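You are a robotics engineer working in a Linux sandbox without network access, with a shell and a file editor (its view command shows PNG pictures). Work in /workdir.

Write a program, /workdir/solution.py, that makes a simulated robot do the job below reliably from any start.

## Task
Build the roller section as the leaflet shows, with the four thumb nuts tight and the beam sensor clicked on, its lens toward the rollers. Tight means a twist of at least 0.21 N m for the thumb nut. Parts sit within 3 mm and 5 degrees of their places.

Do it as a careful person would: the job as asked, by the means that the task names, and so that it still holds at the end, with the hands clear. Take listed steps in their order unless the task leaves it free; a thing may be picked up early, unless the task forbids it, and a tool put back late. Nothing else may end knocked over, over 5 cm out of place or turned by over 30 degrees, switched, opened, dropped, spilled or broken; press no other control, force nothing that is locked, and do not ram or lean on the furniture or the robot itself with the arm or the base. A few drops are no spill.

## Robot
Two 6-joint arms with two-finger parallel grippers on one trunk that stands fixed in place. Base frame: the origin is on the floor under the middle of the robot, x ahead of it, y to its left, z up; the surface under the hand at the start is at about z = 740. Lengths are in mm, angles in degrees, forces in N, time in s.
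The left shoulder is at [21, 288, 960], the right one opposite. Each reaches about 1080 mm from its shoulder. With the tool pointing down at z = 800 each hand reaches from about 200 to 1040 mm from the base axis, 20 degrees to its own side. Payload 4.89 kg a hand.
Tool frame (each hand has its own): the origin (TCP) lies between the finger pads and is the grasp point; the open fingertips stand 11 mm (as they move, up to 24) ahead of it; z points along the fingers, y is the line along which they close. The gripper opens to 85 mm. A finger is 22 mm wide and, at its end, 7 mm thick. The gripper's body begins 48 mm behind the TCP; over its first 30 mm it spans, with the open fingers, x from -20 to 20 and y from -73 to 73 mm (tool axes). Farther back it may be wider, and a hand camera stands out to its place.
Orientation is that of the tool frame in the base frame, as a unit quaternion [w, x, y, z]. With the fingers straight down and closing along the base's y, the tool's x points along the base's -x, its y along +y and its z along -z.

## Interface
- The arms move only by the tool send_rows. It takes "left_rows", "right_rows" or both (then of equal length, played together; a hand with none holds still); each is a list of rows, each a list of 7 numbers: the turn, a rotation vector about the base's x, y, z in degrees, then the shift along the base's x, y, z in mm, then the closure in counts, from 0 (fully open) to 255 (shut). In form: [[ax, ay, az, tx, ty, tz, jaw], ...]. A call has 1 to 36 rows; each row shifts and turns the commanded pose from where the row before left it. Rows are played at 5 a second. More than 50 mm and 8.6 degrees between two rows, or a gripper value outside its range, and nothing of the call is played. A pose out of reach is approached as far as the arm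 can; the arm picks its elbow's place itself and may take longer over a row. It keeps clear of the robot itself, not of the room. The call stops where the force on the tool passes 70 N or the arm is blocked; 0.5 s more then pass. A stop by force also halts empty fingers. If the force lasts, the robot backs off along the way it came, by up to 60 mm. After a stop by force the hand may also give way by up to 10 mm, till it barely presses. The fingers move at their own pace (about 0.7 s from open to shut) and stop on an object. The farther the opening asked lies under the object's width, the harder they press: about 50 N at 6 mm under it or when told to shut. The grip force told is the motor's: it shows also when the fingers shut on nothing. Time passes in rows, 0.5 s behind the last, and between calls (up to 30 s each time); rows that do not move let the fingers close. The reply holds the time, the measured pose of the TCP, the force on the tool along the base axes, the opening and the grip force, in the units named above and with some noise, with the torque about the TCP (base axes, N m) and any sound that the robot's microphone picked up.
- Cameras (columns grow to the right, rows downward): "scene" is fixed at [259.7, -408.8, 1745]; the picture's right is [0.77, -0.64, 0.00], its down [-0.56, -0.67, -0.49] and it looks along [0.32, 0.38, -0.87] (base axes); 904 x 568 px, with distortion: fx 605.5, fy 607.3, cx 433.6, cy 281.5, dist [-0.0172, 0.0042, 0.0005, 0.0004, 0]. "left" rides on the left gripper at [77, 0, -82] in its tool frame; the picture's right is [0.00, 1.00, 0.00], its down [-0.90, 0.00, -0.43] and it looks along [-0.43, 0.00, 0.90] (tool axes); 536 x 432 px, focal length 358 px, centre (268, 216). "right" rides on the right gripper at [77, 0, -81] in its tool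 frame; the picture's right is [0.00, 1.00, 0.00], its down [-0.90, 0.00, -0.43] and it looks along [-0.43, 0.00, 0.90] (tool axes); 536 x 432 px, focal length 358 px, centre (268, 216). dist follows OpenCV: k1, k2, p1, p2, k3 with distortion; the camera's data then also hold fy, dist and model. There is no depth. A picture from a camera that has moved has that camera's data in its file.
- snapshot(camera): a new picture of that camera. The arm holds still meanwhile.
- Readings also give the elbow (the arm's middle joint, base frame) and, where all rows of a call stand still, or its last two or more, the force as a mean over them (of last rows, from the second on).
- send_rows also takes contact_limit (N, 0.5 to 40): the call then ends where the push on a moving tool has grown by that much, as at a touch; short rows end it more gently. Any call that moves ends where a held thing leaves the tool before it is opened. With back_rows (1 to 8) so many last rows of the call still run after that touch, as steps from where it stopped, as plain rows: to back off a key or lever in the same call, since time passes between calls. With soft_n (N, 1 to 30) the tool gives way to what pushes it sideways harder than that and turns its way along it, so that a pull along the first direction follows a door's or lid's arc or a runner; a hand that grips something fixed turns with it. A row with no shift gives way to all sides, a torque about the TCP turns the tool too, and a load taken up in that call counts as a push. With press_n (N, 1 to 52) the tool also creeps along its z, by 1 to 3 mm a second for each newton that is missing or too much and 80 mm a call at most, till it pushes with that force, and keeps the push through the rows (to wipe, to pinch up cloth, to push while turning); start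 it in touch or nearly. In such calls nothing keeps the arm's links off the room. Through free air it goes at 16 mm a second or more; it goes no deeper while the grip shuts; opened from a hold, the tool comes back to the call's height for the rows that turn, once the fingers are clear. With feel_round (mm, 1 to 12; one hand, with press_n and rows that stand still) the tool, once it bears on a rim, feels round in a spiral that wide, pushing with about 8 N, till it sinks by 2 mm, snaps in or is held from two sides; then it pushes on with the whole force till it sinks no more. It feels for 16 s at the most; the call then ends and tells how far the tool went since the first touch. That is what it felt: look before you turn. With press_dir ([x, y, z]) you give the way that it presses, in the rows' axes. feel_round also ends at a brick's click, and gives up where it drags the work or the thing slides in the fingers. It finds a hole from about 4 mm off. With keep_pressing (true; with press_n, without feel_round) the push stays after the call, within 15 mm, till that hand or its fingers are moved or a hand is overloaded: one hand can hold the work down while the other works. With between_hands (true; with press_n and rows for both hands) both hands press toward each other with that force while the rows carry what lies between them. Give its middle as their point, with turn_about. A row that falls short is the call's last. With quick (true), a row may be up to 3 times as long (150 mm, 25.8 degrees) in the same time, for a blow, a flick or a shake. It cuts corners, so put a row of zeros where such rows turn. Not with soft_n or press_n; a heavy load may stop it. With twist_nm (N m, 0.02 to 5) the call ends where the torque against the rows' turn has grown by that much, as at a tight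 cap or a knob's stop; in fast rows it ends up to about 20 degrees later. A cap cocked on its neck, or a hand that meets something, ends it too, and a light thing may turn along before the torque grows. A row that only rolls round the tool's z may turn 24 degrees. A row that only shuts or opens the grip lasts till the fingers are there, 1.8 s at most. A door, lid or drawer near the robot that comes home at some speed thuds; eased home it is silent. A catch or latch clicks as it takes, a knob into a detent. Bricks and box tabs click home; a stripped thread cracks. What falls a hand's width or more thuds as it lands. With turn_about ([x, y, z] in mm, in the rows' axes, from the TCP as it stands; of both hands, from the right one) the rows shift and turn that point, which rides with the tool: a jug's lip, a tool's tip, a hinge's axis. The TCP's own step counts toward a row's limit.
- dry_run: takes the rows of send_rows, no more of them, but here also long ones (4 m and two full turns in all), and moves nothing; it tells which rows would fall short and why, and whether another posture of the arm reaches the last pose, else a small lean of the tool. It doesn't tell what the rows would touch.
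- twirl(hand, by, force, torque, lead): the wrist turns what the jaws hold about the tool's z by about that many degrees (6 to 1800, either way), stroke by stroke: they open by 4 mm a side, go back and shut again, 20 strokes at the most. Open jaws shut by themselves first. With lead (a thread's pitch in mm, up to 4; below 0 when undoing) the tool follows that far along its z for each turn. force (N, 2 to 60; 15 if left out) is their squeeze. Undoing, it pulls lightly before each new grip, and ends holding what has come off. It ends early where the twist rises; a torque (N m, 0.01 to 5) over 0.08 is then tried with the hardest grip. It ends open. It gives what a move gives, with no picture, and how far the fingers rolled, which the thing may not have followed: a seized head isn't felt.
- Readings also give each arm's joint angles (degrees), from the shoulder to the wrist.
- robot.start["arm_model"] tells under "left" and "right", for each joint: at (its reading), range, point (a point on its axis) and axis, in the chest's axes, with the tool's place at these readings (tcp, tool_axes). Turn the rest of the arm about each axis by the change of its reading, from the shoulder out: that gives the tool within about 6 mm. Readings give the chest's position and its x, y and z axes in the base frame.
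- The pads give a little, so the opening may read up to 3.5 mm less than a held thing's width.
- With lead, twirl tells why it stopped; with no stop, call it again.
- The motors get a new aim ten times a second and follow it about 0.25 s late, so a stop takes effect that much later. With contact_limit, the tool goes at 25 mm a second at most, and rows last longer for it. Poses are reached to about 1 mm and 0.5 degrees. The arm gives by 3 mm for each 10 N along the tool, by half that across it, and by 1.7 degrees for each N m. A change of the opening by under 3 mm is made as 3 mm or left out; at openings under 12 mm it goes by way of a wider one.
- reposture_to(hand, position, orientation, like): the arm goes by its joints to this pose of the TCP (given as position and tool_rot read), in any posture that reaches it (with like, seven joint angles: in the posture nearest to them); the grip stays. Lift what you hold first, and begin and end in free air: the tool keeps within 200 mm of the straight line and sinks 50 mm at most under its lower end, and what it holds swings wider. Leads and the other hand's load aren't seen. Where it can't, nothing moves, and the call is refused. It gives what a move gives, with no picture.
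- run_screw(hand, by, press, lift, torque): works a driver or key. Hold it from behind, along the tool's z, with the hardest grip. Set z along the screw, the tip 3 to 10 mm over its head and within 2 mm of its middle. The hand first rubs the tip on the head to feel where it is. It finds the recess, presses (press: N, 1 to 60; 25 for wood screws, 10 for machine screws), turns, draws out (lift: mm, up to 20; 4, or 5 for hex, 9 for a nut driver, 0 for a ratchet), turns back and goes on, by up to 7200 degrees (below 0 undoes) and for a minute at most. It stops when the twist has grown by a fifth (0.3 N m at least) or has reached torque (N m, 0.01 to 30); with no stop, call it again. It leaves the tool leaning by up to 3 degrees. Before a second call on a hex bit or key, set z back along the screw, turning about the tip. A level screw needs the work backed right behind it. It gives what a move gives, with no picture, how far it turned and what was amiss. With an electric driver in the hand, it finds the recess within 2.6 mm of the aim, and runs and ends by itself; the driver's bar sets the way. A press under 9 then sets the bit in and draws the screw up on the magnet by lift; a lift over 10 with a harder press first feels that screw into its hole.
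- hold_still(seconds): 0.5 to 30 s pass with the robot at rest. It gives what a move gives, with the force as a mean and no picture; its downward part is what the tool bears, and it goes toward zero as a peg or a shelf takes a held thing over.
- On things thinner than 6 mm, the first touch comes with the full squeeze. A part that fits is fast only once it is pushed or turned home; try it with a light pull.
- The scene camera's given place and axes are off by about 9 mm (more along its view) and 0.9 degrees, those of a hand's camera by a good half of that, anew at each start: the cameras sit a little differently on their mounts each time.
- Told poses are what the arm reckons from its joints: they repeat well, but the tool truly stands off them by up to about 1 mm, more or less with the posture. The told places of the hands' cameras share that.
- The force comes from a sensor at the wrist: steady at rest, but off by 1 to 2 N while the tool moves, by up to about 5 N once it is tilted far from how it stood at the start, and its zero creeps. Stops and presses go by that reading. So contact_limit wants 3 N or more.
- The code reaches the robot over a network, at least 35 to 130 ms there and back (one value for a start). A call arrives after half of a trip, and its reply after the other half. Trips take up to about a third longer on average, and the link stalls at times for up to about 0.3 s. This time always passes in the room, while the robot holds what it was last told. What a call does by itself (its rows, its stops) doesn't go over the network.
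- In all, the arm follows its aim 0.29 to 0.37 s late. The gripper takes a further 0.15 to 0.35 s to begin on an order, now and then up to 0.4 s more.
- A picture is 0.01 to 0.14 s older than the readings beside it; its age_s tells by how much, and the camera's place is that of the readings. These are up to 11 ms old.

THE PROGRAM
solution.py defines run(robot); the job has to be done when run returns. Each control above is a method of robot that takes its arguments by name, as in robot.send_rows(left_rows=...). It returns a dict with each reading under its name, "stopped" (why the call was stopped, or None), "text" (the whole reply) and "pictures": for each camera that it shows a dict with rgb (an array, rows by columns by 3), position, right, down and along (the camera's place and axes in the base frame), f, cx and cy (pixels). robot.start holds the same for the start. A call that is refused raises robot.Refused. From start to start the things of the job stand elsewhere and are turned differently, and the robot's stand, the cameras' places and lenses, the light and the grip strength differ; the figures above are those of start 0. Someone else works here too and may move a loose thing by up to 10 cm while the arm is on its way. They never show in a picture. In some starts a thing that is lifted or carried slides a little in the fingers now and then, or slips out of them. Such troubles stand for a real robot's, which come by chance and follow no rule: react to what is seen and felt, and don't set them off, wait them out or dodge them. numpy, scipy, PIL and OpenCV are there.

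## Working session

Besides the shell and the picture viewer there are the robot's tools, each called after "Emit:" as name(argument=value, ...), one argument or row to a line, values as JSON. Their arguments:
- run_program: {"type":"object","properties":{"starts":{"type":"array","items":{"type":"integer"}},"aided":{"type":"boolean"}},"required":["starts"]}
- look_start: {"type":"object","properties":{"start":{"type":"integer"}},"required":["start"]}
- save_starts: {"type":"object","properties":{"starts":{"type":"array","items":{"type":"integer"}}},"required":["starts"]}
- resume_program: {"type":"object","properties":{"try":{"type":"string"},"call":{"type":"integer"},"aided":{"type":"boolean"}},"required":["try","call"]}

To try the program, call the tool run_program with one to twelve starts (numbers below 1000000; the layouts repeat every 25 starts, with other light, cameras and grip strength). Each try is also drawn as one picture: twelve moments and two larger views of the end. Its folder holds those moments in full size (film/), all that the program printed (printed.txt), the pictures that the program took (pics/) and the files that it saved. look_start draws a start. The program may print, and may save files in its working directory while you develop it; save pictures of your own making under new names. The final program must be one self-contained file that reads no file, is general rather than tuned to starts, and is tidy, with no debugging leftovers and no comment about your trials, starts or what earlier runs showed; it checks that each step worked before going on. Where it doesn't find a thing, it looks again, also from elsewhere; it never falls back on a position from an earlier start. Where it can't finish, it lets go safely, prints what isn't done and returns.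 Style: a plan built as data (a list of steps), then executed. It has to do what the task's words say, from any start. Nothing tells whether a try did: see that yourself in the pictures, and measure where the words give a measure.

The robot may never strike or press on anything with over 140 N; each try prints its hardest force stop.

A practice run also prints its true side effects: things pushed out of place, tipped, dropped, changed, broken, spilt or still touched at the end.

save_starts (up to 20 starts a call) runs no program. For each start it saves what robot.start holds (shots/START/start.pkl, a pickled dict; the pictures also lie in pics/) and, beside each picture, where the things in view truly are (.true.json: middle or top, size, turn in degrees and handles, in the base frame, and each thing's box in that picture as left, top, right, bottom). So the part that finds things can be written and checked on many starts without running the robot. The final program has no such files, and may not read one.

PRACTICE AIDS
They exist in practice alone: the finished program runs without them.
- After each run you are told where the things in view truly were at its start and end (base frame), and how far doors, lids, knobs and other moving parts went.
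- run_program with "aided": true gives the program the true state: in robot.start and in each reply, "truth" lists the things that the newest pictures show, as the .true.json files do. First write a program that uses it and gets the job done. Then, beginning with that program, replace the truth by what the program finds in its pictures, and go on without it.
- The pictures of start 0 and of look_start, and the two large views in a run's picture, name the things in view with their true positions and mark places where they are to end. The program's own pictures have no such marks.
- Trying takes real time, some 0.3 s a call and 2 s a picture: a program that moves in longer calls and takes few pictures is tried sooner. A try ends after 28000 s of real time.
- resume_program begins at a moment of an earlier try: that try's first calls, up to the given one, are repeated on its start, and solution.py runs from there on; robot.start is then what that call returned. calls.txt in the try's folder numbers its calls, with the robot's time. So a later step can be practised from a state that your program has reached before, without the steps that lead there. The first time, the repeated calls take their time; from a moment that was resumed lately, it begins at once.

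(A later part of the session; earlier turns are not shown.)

```bash
cd /workdir && ls -la . dev dev/src runs && cat dev/src/*.py
```

```text
.:
total 36
drwxr-xr-x  8 agent agent 4096 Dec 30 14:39 .
drwxr-xr-x 22 root  root  4096 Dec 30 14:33 ..
drwxr-xr-x  3 agent agent 4096 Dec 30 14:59 dev
drwxr-xr-x  2 agent agent 4096 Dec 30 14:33 pics
drwxr-xr-x 16 agent agent 4096 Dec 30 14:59 runs
drwxr-xr-x 22 agent agent 4096 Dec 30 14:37 shots
-rw-r--r--  1 agent agent 3684 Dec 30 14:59 solution.py
drwxr-xr-x  3 agent agent 4096 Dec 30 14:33 start0
drwxr-xr-x  2 agent agent 4096 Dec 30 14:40 view

dev:
total 80
drwxr-xr-x 3 agent agent 4096 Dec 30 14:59 .
drwxr-xr-x 8 agent agent 4096 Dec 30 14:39 ..
-rw-r--r-- 1 agent agent  384 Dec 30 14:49 build.py
-rw-r--r-- 1 agent agent  645 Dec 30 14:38 geo.py
-rw-r--r-- 1 agent agent  643 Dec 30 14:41 kin.py
-rw-r--r-- 1 agent agent 2463 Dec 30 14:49 m1.py
-rw-r--r-- 1 agent agent 3042 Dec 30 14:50 m2.py
-rw-r--r-- 1 agent agent 1487 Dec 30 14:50 m3.py
-rw-r--r-- 1 agent agent 2098 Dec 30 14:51 m4.py
-rw-r--r-- 1 agent agent  349 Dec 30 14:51 m5.py
-rw-r--r-- 1 agent agent  749 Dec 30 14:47 rect.py
-rw-r--r-- 1 agent agent  813 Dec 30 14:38 sheet.py
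drwxr-xr-x 2 agent agent 4096 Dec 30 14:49 src
-rw-r--r-- 1 agent agent  556 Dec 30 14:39 x1.py
-rw-r--r-- 1 agent agent 1010 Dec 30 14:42 x2.py
-rw-r--r-- 1 agent agent 1668 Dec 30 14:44 x3.py
-rw-r--r-- 1 agent agent 1690 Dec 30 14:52 x4.py
-rw-r--r-- 1 agent agent 1034 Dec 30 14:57 x5.py
-rw-r--r-- 1 agent agent  788 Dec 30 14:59 x6.py
-rw-r--r-- 1 agent agent 2896 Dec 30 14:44 xbase.py

dev/src:
total 32
drwxr-xr-x 2 agent agent 4096 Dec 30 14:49 .
drwxr-xr-x 3 agent agent 4096 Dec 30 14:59 ..
-rw-r--r-- 1 agent agent 1764 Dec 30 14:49 10_head.py
-rw-r--r-- 1 agent agent 5987 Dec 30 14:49 20_shapes.py
-rw-r--r-- 1 agent agent 1673 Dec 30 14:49 25_parts.py
-rw-r--r-- 1 agent agent 5501 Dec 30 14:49 30_view.py

runs:
total 64
drwxr-xr-x 16 agent agent 4096 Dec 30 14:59 .
drwxr-xr-x  8 agent agent 4096 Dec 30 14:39 ..
drwxr-xr-x  3 agent agent 4096 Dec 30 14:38 002_start1
drwxr-xr-x  4 agent agent 4096 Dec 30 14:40 003_start0
drwxr-xr-x  4 agent agent 4096 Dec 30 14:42 004_start1
drwxr-xr-x  4 agent agent 4096 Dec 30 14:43 004_start16
drwxr-xr-x  4 agent agent 4096 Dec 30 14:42 004_start2
drwxr-xr-x  4 agent agent 4096 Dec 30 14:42 004_start3
drwxr-xr-x  4 agent agent 4096 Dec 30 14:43 004_start4
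drwxr-xr-x  4 agent agent 4096 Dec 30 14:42 004_start5
drwxr-xr-x  4 agent agent 4096 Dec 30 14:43 004_start6
drwxr-xr-x  4 agent agent 4096 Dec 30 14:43 004_start7
drwxr-xr-x  4 agent agent 4096 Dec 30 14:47 005_start0
drwxr-xr-x  4 agent agent 4096 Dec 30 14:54 006_start0
drwxr-xr-x  4 agent agent 4096 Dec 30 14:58 007_start0
drwxr-xr-x  4 agent agent 4096 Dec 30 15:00 008_start0
"""Builds the roller section of the leaflet with two arms and their hand cameras.

Lengths are in mm, angles in degrees, forces in N. A pose is a 4 x 4 matrix.
"""
import itertools
import math
from collections import namedtuple

import cv2
import numpy as np
from scipy.spatial import cKDTree
from scipy.spatial.transform import Rotation

X, Y, Z = np.eye(3)


# ------------------------------------------------------------------------------------ poses

def pose(turn=None, at=(0, 0, 0)):
    result = np.eye(4)
    if turn is not None:
        result[:3, :3] = turn
    result[:3, 3] = at
    return result


def shift(x=0.0, y=0.0, z=0.0):
    return pose(at=(x, y, z))


def turn(axis, degrees=1.0):
    return pose(Rotation.from_rotvec(np.asarray(axis, float) * degrees, degrees=True).as_matrix())


def inverse(p):
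    return pose(p[:3, :3].T, -p[:3, :3].T @ p[:3, 3])


def apply(p, points):
    return np.asarray(points, float) @ p[:3, :3].T + p[:3, 3]


def moved(p, by):
    """The pose p shifted along the base axes."""
    return pose(p[:3, :3], p[:3, 3] + by)


def turn_vector(matrix):
    return Rotation.from_matrix(matrix[:3, :3]).as_rotvec(degrees=True)


def nudged(p, step):
    """The pose p shifted and turned along its own axes by six small amounts."""
    return p @ pose(turn(step[3:])[:3, :3], step[:3])


def offset(start, end):
    """The six amounts by which start has to be nudged to become end."""
    between = inverse(start) @ end
    return np.r_[between[:3, 3], turn_vector(between)]


def heading(vector):
    return math.degrees(math.atan2(vector[1], vector[0]))


def unit(vector):
    return vector / (np.linalg.norm(vector, axis=-1, keepdims=True) + 1e-12)


def flat(x, y, z, yaw):
    return shift(x, y, z) @ turn(Z, yaw)


# ------------------------------------------------------------------------------------ shapes

class Solid:
    """A convex prism: a counter-clockwise polygon in the plane across an axis, drawn along it."""

    def __init__(self, polygon, axis, low, high, round_=False, edged=True):
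        a, b, along = np.roll(np.eye(3), -(axis + 1), 0)
        polygon = np.asarray(polygon, float)
        ring = polygon[:, :1] * a + polygon[:, 1:] * b
        sides = unit(np.cross(np.roll(ring, -1, 0) - ring, along))
        self.planes = np.vstack([np.c_[sides, -(sides * ring).sum(1)], np.r_[-along, low], np.r_[along, -high]])
        self.corners = np.vstack([ring + low * along, ring + high * along])
        self.barrel = (ring.mean(0), along, np.linalg.norm(ring[0] - ring.mean(0)), low, high) if round_ else None
        self.edges = []
        for i, (p, q) in enumerate(zip(ring, np.roll(ring, -1, 0)) if edged else ()):
            self.edges += [(p + h * along, q + h * along, sides[i], s * along) for h, s in ((low, -1), (high, 1))]
            if not round_:
                self.edges.append((p + low * along, p + high * along, sides[i], sides[i - 1]))


def box(x, y, z, edged=True):
    return Solid([(x[0], y[0]), (x[1], y[0]), (x[1], y[1]), (x[0], y[1])], 2, *z, edged=edged)


def circle(middle, radius, count=20):
    angles = np.arange(count) * 2 * math.pi / count
    return np.asarray(middle, float) + radius * np.c_[np.cos(angles), np.sin(angles)]


def cylinder(middle, radius, axis, low, high):
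    return Solid(circle(middle, radius), axis, low, high, round_=True)


def mark(polygon, axis, level, facing):
    """The edges of a hole or a patch on a face."""
    a, b, along = np.roll(np.eye(3), -(axis + 1), 0)
    ring = np.asarray(polygon, float) @ np.array([a, b]) + level * along
    return [(p, q, facing * along, facing * along) for p, q in zip(ring, np.roll(ring, -1, 0))]


class Shape:
    """A union of solids, with points along its edges."""

    def __init__(self, solids, marks=(), spacing=3.0):
        self.solids, self.spacing = solids, spacing
        self.corners = np.vstack([s.corners for s in solids])
        self.low, self.high = self.corners.min(0), self.corners.max(0)
        self.spheres = [(s.corners.mean(0), np.linalg.norm(s.corners - s.corners.mean(0), axis=1).max())
                        for s in solids]
        rows = [self.dotted(*edge) for s in solids for edge in s.edges]
        dots = np.vstack(rows) if rows else np.zeros((0, 12))
        across = unit(dots[:, 6:9] - dots[:, 9:12])
        rise = unit(dots[:, 6:9] + dots[:, 9:12])
        buried = np.any([self.depth(dots[:, :3] + 0.3 * way) > -0.02 for way in (across, -across, rise)], 0)
        self.dots = np.vstack([dots[~buried]] + [self.dotted(*edge) for edge in marks])

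    def dotted(self, p, q, face, other_face):
        count = max(1, int(np.linalg.norm(q - p) / self.spacing))
        points = p + ((np.arange(count) + 0.5) / count)[:, None] * (q - p)
        return np.c_[points, np.tile(np.r_[unit(q - p), face, other_face], (count, 1))]

    def depth(self, points, within=np.inf):
        """How deep the points lie in the shape; outside, about minus their distance."""
        best = np.full(len(points), -min(within, 1e3))
        for solid, (middle, radius) in zip(self.solids, self.spheres):
            near = np.flatnonzero(((points - middle) ** 2).sum(1) < (radius + within) ** 2)
            if len(near):
                inside = -(points[near] @ solid.planes[:, :3].T + solid.planes[:, 3]).max(1)
                best[near] = np.maximum(best[near], inside)
        return best

    def hides(self, eye, points, shrink=0.25):
        """Which of the points cannot be seen from the eye."""
        hidden = np.zeros(len(points), bool)
        rays = points - eye
        ways = unit(rays)
        for solid, (middle, radius) in zip(self.solids, self.spheres):
            to_middle = middle - eye
            near = np.flatnonzero(to_middle @ to_middle - (ways @ to_middle) ** 2 < (radius + abs(shrink)) ** 2)
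            if len(near):
                slope = rays[near] @ solid.planes[:, :3].T + 1e-9
                meet = -(solid.planes[:, :3] @ eye + solid.planes[:, 3] + shrink) / slope
                enter = np.where(slope < 0, meet, 0).max(1)
                leave = np.where(slope > 0, meet, 1).min(1)
                hidden[near] |= enter < leave
        return hidden

    def outline(self, eye):
        """Visible edge points, their directions and, for those on a silhouette, the way out of it."""
        rows = [self.dots]
        for solid in self.solids:
            if solid.barrel and solid.edges:
                middle, along, radius, low, high = solid.barrel
                toward = eye - middle - along * ((eye - middle) @ along)
                share = radius / max(np.linalg.norm(toward), radius * 1.01)
                for side in (-1, 1):
                    out = share * unit(toward) + side * math.sqrt(1 - share ** 2) * np.cross(along, unit(toward))
                    foot = middle + radius * out
                    rows.append(self.dotted(foot + low * along, foot + high * along,
                                            out + unit(toward), out - unit(toward)))
        dots = np.vstack(rows)
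        facing = np.stack([((eye - dots[:, :3]) * dots[:, k:k + 3]).sum(1) > 0 for k in (6, 9)])
        dots, rim = dots[facing.any(0)], (facing.sum(0) == 1)[facing.any(0)]
        seen = ~self.hides(eye, dots[:, :3])
        return dots[seen, :3], dots[seen, 3:6], ((dots[:, 6:9] + dots[:, 9:12]) * rim[:, None])[seen]


class Body:
    """A shape at a pose."""

    def __init__(self, kind, at, shape=None):
        self.kind, self.pose, self.shape = kind, at, shape or SHAPES[kind]

    @property
    def at(self):
        return self.pose[:3, 3]

    def hides(self, eye, points, shrink=0.25):
        back = inverse(self.pose)
        return self.shape.hides(apply(back, eye), apply(back, points), shrink)


# ------------------------------------------------------------------------------------ the parts
# The frame's x runs from the sensor's end to the end stop, its y toward the sensor's side,
# and its origin lies on the table. The other parts have their origin in their middle.

SLOTS = [-147.0 + 42 * i for i in range(8)]
SIDE_Y, SIDE_TOP, SLOT_FLOOR = 84.0, 44.0, 30.0
STUD_X, STUD_TOP = 126.0, 95.0
STOP_X, STOP_FLOOR = 175.0, 14.0
PEG_X, PEG_TOP = -178.0, 52.0


def frame_shape(BOT=2.0, SW=4.5, CH=2.0, EW=3.5, CB=10.0, CW=15.0, CX=160.0, PW=4.0, HL=190.0, HW=8.0, SR=3.0):
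    solids = []
    gaps = [(x - SW, x + SW, SLOT_FLOOR) for x in SLOTS] + [(STOP_X - EW, STOP_X + EW, STOP_FLOOR)]
    ends = [-HL] + [x for gap in gaps for x in gap[:2]] + [HL]
    for y in (-SIDE_Y, SIDE_Y):
        across = (y - HW, y + HW)
        solids.append(box((-HL, HL), across, (BOT, STOP_FLOOR)))
        solids.append(box((-HL, gaps[-1][0]), across, (STOP_FLOOR, SLOT_FLOOR)))
        for a, b in zip(ends[::2], ends[1::2]):
            cut_a, cut_b = (CH if abs(x) < HL else 0.01 for x in (a, b))
            tooth = [(STOP_FLOOR, a), (SIDE_TOP - cut_a, a), (SIDE_TOP, a + cut_a),
                     (SIDE_TOP, b - cut_b), (SIDE_TOP - cut_b, b), (STOP_FLOOR, b)]
            solids.append(Solid(tooth, 1, *across))
        solids += [cylinder((x, y), SR, 2, SIDE_TOP, STUD_TOP) for x in (-STUD_X, STUD_X)]
    solids += [box((x - CW, x + CW), (HW - SIDE_Y, SIDE_Y - HW), (BOT, CB)) for x in (-CX, 0, CX)]
    solids.append(box((PEG_X - PW, PEG_X + PW), (SIDE_Y - PW, SIDE_Y + PW), (SIDE_TOP, PEG_TOP)))
    return Shape(solids, spacing=4.0)


SHAPES = {'frame': frame_shape()}


# ------------------------------------------------------------------------------------ pictures

def tip_lead(width):
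    """How far the fingertips stand ahead of the TCP at an opening."""
    return float(np.interp(width, (0, 16, 30, 45, 60, 72, 86), (24.0, 23.9, 23.2, 21.5, 18.7, 15.6, 11.0)))


def finger_shadow(width):
    """Boxes in the tool frame that cover all of the gripper that its own camera sees."""
    inner, tip = width / 2, tip_lead(width)
    solids = []
    for side in (-1, 1):
        for half_x, thickness, z in ((11, 8, (-40, 0)), (9, 16, (-45, -12)), (20, 60, (-90, -38))):
            y = sorted((side * inner, side * (inner + thickness)))
            solids.append(box((-half_x, half_x), y, (tip + z[0], tip + z[1]), edged=False))
    return Shape(solids)


class View:
    """A picture of a hand camera. The camera's pose is the tool's, followed by the hand's mount."""

    def __init__(self, picture, tool, width, hand):
        self.rgb = picture['rgb'].astype(np.float32)
        self.f, self.centre = picture['f'], np.array([picture['cx'], picture['cy']]) - 0.5
        self.size = np.array(self.rgb.shape[1::-1])
        self.tool, self.hand = tool, hand
        self.fingers = Body('fingers', tool, finger_shadow(width))
        self.smooth = cv2.GaussianBlur(self.rgb, (0, 0), 0.7)

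    @property
    def camera(self):
        return self.tool @ self.hand.mount

    @property
    def eye(self):
        return self.camera[:3, 3]

    def project(self, points):
        local = apply(inverse(self.camera), points)
        return self.f * local[..., :2] / np.maximum(local[..., 2:], 1.0) + self.centre

    def on_level(self, pixels, z):
        """Where the rays of the pixels meet the level z."""
        pixels = np.asarray(pixels, float)
        rays = np.concatenate([(pixels - self.centre) / self.f, np.ones(pixels.shape[:-1] + (1,))], -1)
        rays = rays @ self.camera[:3, :3].T
        return self.eye + rays * ((z - self.eye[2]) / np.minimum(rays[..., 2:], -1e-3))

    def shows(self, points, others=(), border=4):
        pixels = self.project(points)
        seen = ((pixels >= border) & (pixels < self.size - 1 - border)).all(1)
        for body, grow in [(self.fingers, 2.0)] + [(other, 1.0) for other in others]:
            which = np.flatnonzero(seen)
            seen[which] = ~body.hides(self.eye, points[which], -grow)
        return seen


def sample(image, pixels):
    pixels = pixels.astype(np.float32)
    return cv2.remap(image, pixels[..., 0], pixels[..., 1], cv2.INTER_LINEAR, borderMode=cv2.BORDER_REPLICATE)


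Matches = namedtuple('Matches', 'points slope miss weight')


def match_edges(view, body, reach, others=(), by_colour=False):
    """Seeks the body's edges in the picture, up to reach pixels across each of them.

    Gives the edge points, the pixels that each moves across its edge per mm, the pixels
    by which it misses the picture's edge, and how clear that edge is (0 to 1).
    """
    points, ways, outs = body.shape.outline(apply(inverse(body.pose), view.eye))
    points, ways, outs = apply(body.pose, points), ways @ body.pose[:3, :3].T, outs @ body.pose[:3, :3].T
    pixels = view.project(points)
    along = view.project(points + 0.1 * ways) - pixels
    keep = view.shows(points, others) & (np.linalg.norm(along, axis=1) > 0.02)
    along = unit(along)
    across = np.c_[-along[:, 1], along[:, 0]]
    if by_colour:
        keep &= np.abs(outs).sum(1) > 0
    elif keep.any():
        i, j = cKDTree(pixels).query_pairs(5.0, output_type='ndarray').T
        gap = np.abs(((pixels[i] - pixels[j]) * across[i]).sum(1))
        close = (gap > 0.6) & (gap < 2.4) & (np.abs((along[i] * along[j]).sum(1)) > 0.97)
        keep[i[close]] = keep[j[close]] = False
    if keep.sum() < 3:
        return Matches(np.zeros((0, 3)), np.zeros((0, 3)), np.zeros(0), np.zeros(0))
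    points, pixels, along, across, outs = (a[keep] for a in (points, pixels, along, across, outs))
    slope = np.stack([((view.project(points + 0.1 * axis) - pixels) * across).sum(1) / 0.1 for axis in (X, Y, Z)], 1)

    steps = np.arange(-reach - 1.0, reach + 1.01, 0.5)
    lines = pixels[:, None] + steps[None, :, None] * across[:, None]
    image = view.likeness(body.kind) if by_colour else view.smooth
    profile = sum(sample(image, lines + s * along[:, None]) for s in (-1, 0, 1)) / 3
    change = profile[:, 2:] - profile[:, :-2]
    if by_colour:
        strength, clear = -change * np.sign((slope * outs).sum(1))[:, None], 0.12
    else:
        strength, clear = np.linalg.norm(change, axis=2), 16.0
    peak = (strength[:, 1:-1] >= strength[:, :-2]) & (strength[:, 1:-1] > strength[:, 2:])
    merit = np.minimum(strength[:, 1:-1], 3 * clear) * peak * np.exp(-0.8 * (steps[2:-2] / reach) ** 2)
    best, rows = merit.argmax(1) + 1, np.arange(len(points))
    before, top, after = (strength[rows, best + k] for k in (-1, 0, 1))
    miss = steps[best + 1] + 0.25 * np.clip((before - after) / (before - 2 * top + after - 1e-9), -1, 1)
    return Matches(points, slope, miss, np.clip(top / clear - 0.25, 0, 1) * (merit.max(1) > 0))


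def equations(matches, frame, softness):
    """Weighted rows that tie a nudge of the pose 'frame' to the misses of the edges."""
    slope = matches.slope @ frame[:3, :3]
    arm = apply(inverse(frame), matches.points)
    weight = np.sqrt(matches.weight / (1 + (matches.miss / softness) ** 2))
    return np.c_[slope, np.radians(np.cross(arm, slope))] * weight[:, None], matches.miss * weight
```

```bash
cd /workdir && cat dev/xbase.py dev/x6.py dev/kin.py dev/build.py dev/sheet.py
```

```text
import math, json, pickle
import numpy as np, cv2
from scipy.spatial.transform import Rotation as Rot
np.set_printoptions(precision=2, suppress=True, linewidth=160)
def quat_to_rot(q):
    return Rot.from_quat([q[1], q[2], q[3], q[0]]).as_matrix()
def rz(a): return Rot.from_euler('z', a, degrees=True).as_matrix()
def ry(a): return Rot.from_euler('y', a, degrees=True).as_matrix()
def rx(a): return Rot.from_euler('x', a, degrees=True).as_matrix()
DOWN = np.diag([-1., 1., -1.])
def down(yaw=0., pitch=0., roll=0.):
    return rz(yaw) @ ry(-pitch) @ rx(roll) @ DOWN
CAM = np.array([77., 0, -82.])
class X:
    def __init__(s, robot):
        s.r = robot; s.last = robot.start; s.jaw = {'left': 0, 'right': 0}; s.n = 0; s.pics = []
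        s.log = open('log.txt', 'w')
    def say(s, *a): print(*a, file=s.log, flush=True)
    def pose(s, h):
        return np.array(s.last[h + '_position'], float), quat_to_rot(s.last[h + '_tool_rot'])
    def rows(s, h, p, R=None, jaw=None, step=45., astep=8.):
        p0, R0 = s.pose(h)
        R = R0 if R is None else R
        rv = Rot.from_matrix(R @ R0.T).as_rotvec(degrees=True)
        d = np.asarray(p, float) - p0
        n = max(1, int(math.ceil(max(np.linalg.norm(d) / step, np.linalg.norm(rv) / astep))))
        if jaw is not None: s.jaw[h] = jaw
        return [[*map(float, rv / n), *map(float, d / n), s.jaw[h]]] * n
    def send(s, h, rows, **k):
        for i in range(0, len(rows), 36):
            s.last = s.r.send_rows(**{h + '_rows': rows[i:i + 36]}, **k)
            if s.last['stopped']:
                s.say('stopped', s.last['stopped']); break
        return s.last
    def state(s, h, tag=''):
        r = s.last
        s.say(tag, h, r[h + '_position'], 't', r['time_s'], 'F', r[h + '_contact_force'], 'T', r[h + '_ft_torque'], 'w', r[h+'_grip_width'], r[h+'_grip_force'], [l for l in r['text'].split('\n') if not l.startswith(('left', 'right', 'chest', 'time_s'))])
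    def go(s, h, p, R=None, jaw=None, step=45., astep=8., still=0, **k):
        rows = s.rows(h, p, R, jaw, step, astep)
        r = s.send(h, rows + [[0] * 6 + [s.jaw[h]]] * still, **k)
        s.state(h, 'go %s ->' % np.round(p, 1))
        return r
    def grip(s, h, jaw):
        s.jaw[h] = jaw
        s.send(h, [[0] * 6 + [jaw]]); s.state(h, 'grip %d' % jaw)
    def look(s, h, target, dist, R):
        along = R @ np.array([-.431, 0, .902])
        s.go(h, np.asarray(target, float) - dist * along - R @ CAM, R, still=2)
        return s.snap(h)
    def snap(s, cam):
        r = s.r.snapshot(camera=cam)
        p = dict(r['pictures'][cam]); p['name'] = cam; p['truth'] = r.get('truth')
        if cam != 'scene':
            p['tcp'], p['R'] = s.pose(cam); p['width'] = s.last[cam + '_grip_width']
        s.say('snap', len(s.pics), cam)
        s.pics.append(p)
        return p
    def done(s):
        pickle.dump(s.pics, open('pics.pkl', 'wb'))

def run(robot):
    x = X(robot)
    L = 'left'
    x.go('right', [500, -480, 1100], down())
    cp,cR=x.pose(L)
    def mv(d,rv=(0,0,0),n=1,still=0,tag='',**k):
        nonlocal cp,cR
        d=np.array(d,float); rv=np.array(rv,float)
        x.send(L,[[*map(float,rv/n),*map(float,d/n),0]]*n+[[0]*7]*still,**k)
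        cp=cp+d; cR=Rot.from_rotvec(rv,degrees=True).as_matrix()@cR
        p,R=x.pose(L); x.say(d+rv,p,Rot.from_matrix(R@down(-87).T).as_rotvec(degrees=True),x.last['left_joint angles'])
    mv([170,-80,-120],[0,0,-87],12)
    for i in range(16): mv([0,0,0],[0,0,.1])
    for i in range(12): mv([0,0,0],[0,0,-.1])
    for i in range(12): mv([0,0,0],[0,.1,0])
    for i in range(14): mv([0,.25,0])
    for i in range(8): mv([0,-.25,0])
    for i in range(10): mv([.25,0,0])
import numpy as np, math
from xbase import *
BASE={'left':np.array([60.,420,960]),'right':np.array([60.,-420,960])}
def stretch(h,p,R):
    a=R[:,2]; W=np.asarray(p,float)-242*a-BASE[h]
    r=math.hypot(W[0],W[1]); side=-134 if h=='left' else 134
    th=math.atan2(W[1],W[0])-math.asin(side/r)
    e=np.array([math.cos(th),math.sin(th),0]); n=np.array([-e[1],e[0],0])
    w=np.cross(a,n); w/=np.linalg.norm(w)
    P=W-100*w
    return math.hypot(P@e,P[2])
if __name__=='__main__':
    for p,pt in [([1009.7,75,1036.7],35),([1008.4,67.5,1030.4],30),([837.6,99.6,1068.1],0),([543.2,139.5,1055.4],0)]:
        print(stretch('left',p,down(0,pt)))
import glob,sys,os
here=os.path.dirname(os.path.abspath(__file__))
def source(upto=99):
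    return ''.join(open(f).read() for f in sorted(glob.glob(here+'/src/*.py')) if int(os.path.basename(f)[:2])<=upto)
if __name__=='__main__':
    open(here+'/sol.py','w').write(source())
    open(here+'/../solution.py','w').write(source()+''.join(open(here+'/'+f).read() for f in sys.argv[1:]))
import sys, cv2, numpy as np
def sheet(files, out, cols=3, scale=1.0, labels=None):
    ims=[]
    for i,f in enumerate(files):
        im=cv2.imread(f) if isinstance(f,str) else f
        im=cv2.resize(im,None,fx=scale,fy=scale,interpolation=cv2.INTER_AREA if scale<1 else cv2.INTER_CUBIC)
        cv2.putText(im,labels[i] if labels else (f[-28:] if isinstance(f,str) else str(i)),(4,14),0,0.45,(0,255,255),1)
        ims.append(im)
    h=max(i.shape[0] for i in ims); w=max(i.shape[1] for i in ims)
    rows=(len(ims)+cols-1)//cols
    S=np.zeros((rows*h,cols*w,3),np.uint8)
    for k,im in enumerate(ims):
        S[(k//cols)*h:(k//cols)*h+im.shape[0],(k%cols)*w:(k%cols)*w+im.shape[1]]=im
    cv2.imwrite(out,S)
if __name__=='__main__':
    sheet(sys.argv[4:],sys.argv[1],int(sys.argv[2]),float(sys.argv[3]))
```

View /workdir/start0/pics/000_scene.png

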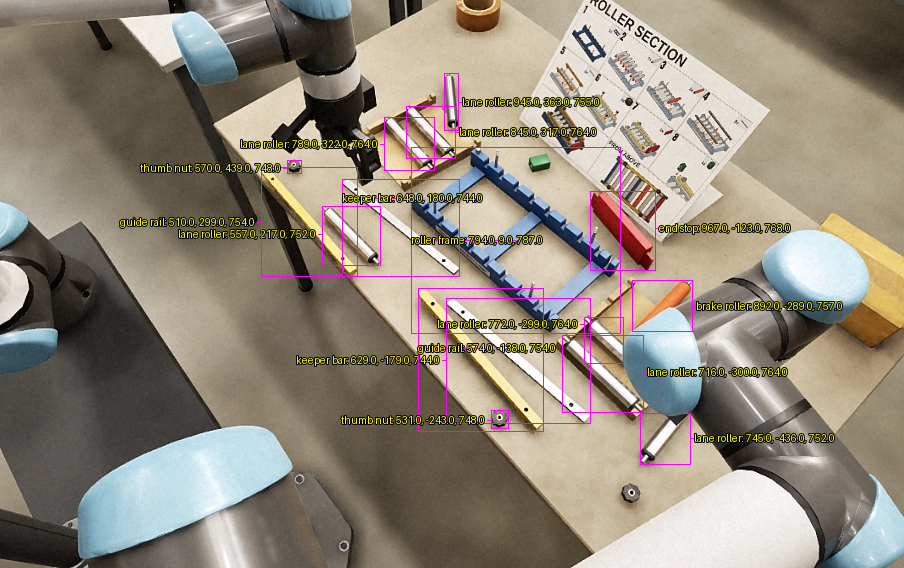

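```bash
cd /workdir && ls runs/004_start3 runs/004_start3/pics && cat dev/x2.py && python3 -c "
import json
d=json.load(open('shots/0/pics/000_scene.true.json'))
print(json.dumps(d)[:2500])
"; ls shots/0 shots/0/pics; python3 dev/sheet.py view/a.png 3 0.8 runs/004_start3/pics/*_left.png runs/004_start3/pics/*_right.png
```

```text
runs/004_start3:
calls.txt
film
film.png
pics
printed.txt
solution.py

runs/004_start3/pics:
000_left.json
000_left.png
000_right.json
000_right.png
000_scene.json
000_scene.png
002_left.json
002_left.png
003_right.json
003_right.png
005_left.json
005_left.png
006_right.json
006_right.png
011_left.json
011_left.png
013_left.json
013_left.png
015_left.json
015_left.png

def run(robot):
    x = X(robot)
    fr = [t for t in robot.start['truth'] if t['name'] == 'roller frame'][0]
    fx, fy = fr['centre'][:2]
    def both(pl, pr, Rl, Rr):
        a = x.rows('left', pl, Rl); b = x.rows('right', pr, Rr)
        n = max(len(a), len(b))
        a = [[v * len(a) / n for v in a[0][:6]] + [0]] * n
        b = [[v * len(b) / n for v in b[0][:6]] + [0]] * n
        z = [[0] * 7]
        x.last = robot.send_rows(left_rows=a + z, right_rows=b + z)
        print(x.last['left_position'], x.last['right_position'], x.last['stopped'])
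        x.snap('left'); x.snap('right')
    both([fx - 220, fy + 330, 1100], [fx - 220, fy - 330, 1100], down(), down())
    both([fx - 50, fy + 300, 1030], [fx - 50, fy - 300, 1030], down(), down())
    x.go('right', [500, -450, 1100], down())
    x.go('left', [fx - 200, fy, 1090], down()); x.snap('left')
    x.cam_to('left', [fx - 30, fy + 20, 1040], down(0, 30)); x.snap('left')
    x.go('left', [fx + 40, fy + 190, 930], down()); x.snap('left')
{"time_s": 0.0, "things": [{"name": "roller frame", "centre": [794.0, 9.0, 787.0], "size": [380.0, 185.0, 95.0], "yaw": -87.0, "tilt": 0, "foot_top_z": [740.0, 835.0], "box": [411, 147, 620, 333]}, {"name": "lane roller", "centre": [789.0, 322.0, 764.0], "size": [178.0, 25.0, 25.0], "yaw": -95.0, "tilt": 0, "foot_top_z": [752.0, 776.0], "box": [384, 117, 434, 170]}, {"name": "lane roller", "centre": [845.0, 317.0, 764.0], "size": [178.0, 25.0, 25.0], "yaw": -95.0, "tilt": 0, "foot_top_z": [752.0, 776.0], "box": [406, 106, 455, 158]}, {"name": "lane roller", "centre": [945.0, 363.0, 755.0], "size": [178.0, 25.0, 25.0], "yaw": 53.0, "tilt": 4, "foot_top_z": [739.0, 772.0], "box": [444, 73, 458, 130]}, {"name": "lane roller", "centre": [557.0, 217.0, 752.0], "size": [178.0, 25.0, 25.0], "yaw": 92.0, "tilt": 0, "foot_top_z": [740.0, 765.0], "box": [322, 206, 380, 265]}, {"name": "lane roller", "centre": [772.0, -299.0, 764.0], "size": [178.0, 25.0, 25.0], "yaw": -89.0, "tilt": 0, "foot_top_z": [752.0, 776.0], "box": [584, 317, 623, 363]}, {"name": "brake roller", "centre": [892.0, -289.0, 757.0], "size": [178.0, 25.0, 25.0], "yaw": 3.0, "tilt": 0, "foot_top_z": [745.0, 770.0], "box": [632, 280, 692, 331]}, {"name": "lane roller", "centre": [745.0, -436.0, 752.0], "size": [178.0, 25.0, 25.0], "yaw": 5.0, "tilt": 0, "foot_top_z": [740.0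, 765.0], "box": [640, 413, 690, 464]}, {"name": "lane roller", "centre": [716.0, -300.0, 764.0], "size": [178.0, 25.0, 25.0], "yaw": -89.0, "tilt": 0, "foot_top_z": [752.0, 776.0], "box": [562, 335, 643, 412]}, {"name": "keeper bar", "centre": [648.0, 180.0, 744.0], "size": [320.0, 16.0, 8.0], "yaw": -84.0, "tilt": 0, "foot_top_z": [740.0, 748.0], "box": [342, 179, 459, 276]}, {"name": "guide rail", "centre": [510.0, 299.0, 754.0], "size": [320.0, 16.0, 28.0], "yaw": -90.0, "tilt": 0, "foot_top_z": [740.0, 768.0], "box": [261, 167, 357, 276]}, {"name": "keeper bar", "centre": [629.0, -179.0, 744.0], "size": [320.0, 16.0, 8.0], "yaw": 96.0, "tilt": 0, "foot_top_z": [740.0, 748.0], "box": [446, 298, 590, 423]}, {"name": "guide rail", "centre": [574.0, -138.0, 754.0], "size": [320.0, 16.0, 28.0], "yaw": -92.0, "tilt": 0, "foot_top_z": [740.0, 768.0], "box": [418, 288, 543, 431]}, {"name": "end stop", "centre": [967.0, -123.0, 768.0], "size": [18.0, 182.0, 56.0], "yaw": -11.0, "tilt": 0, "foot_top_z": [740.0, 796.0], "box": [590, 191, 655, 270]}, {"name": "thumb nut", "centre": [570.0, 439.0, 748.0], "size": [28.0, 28.0, 16.0], "yaw"
shots/0:
pics
start.pkl

shots/0/pics:
000_left.json
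000_left.png
000_left.true.json
000_right.json
000_right.png
000_right.true.json
000_scene.json
000_scene.png
000_scene.true.json
```

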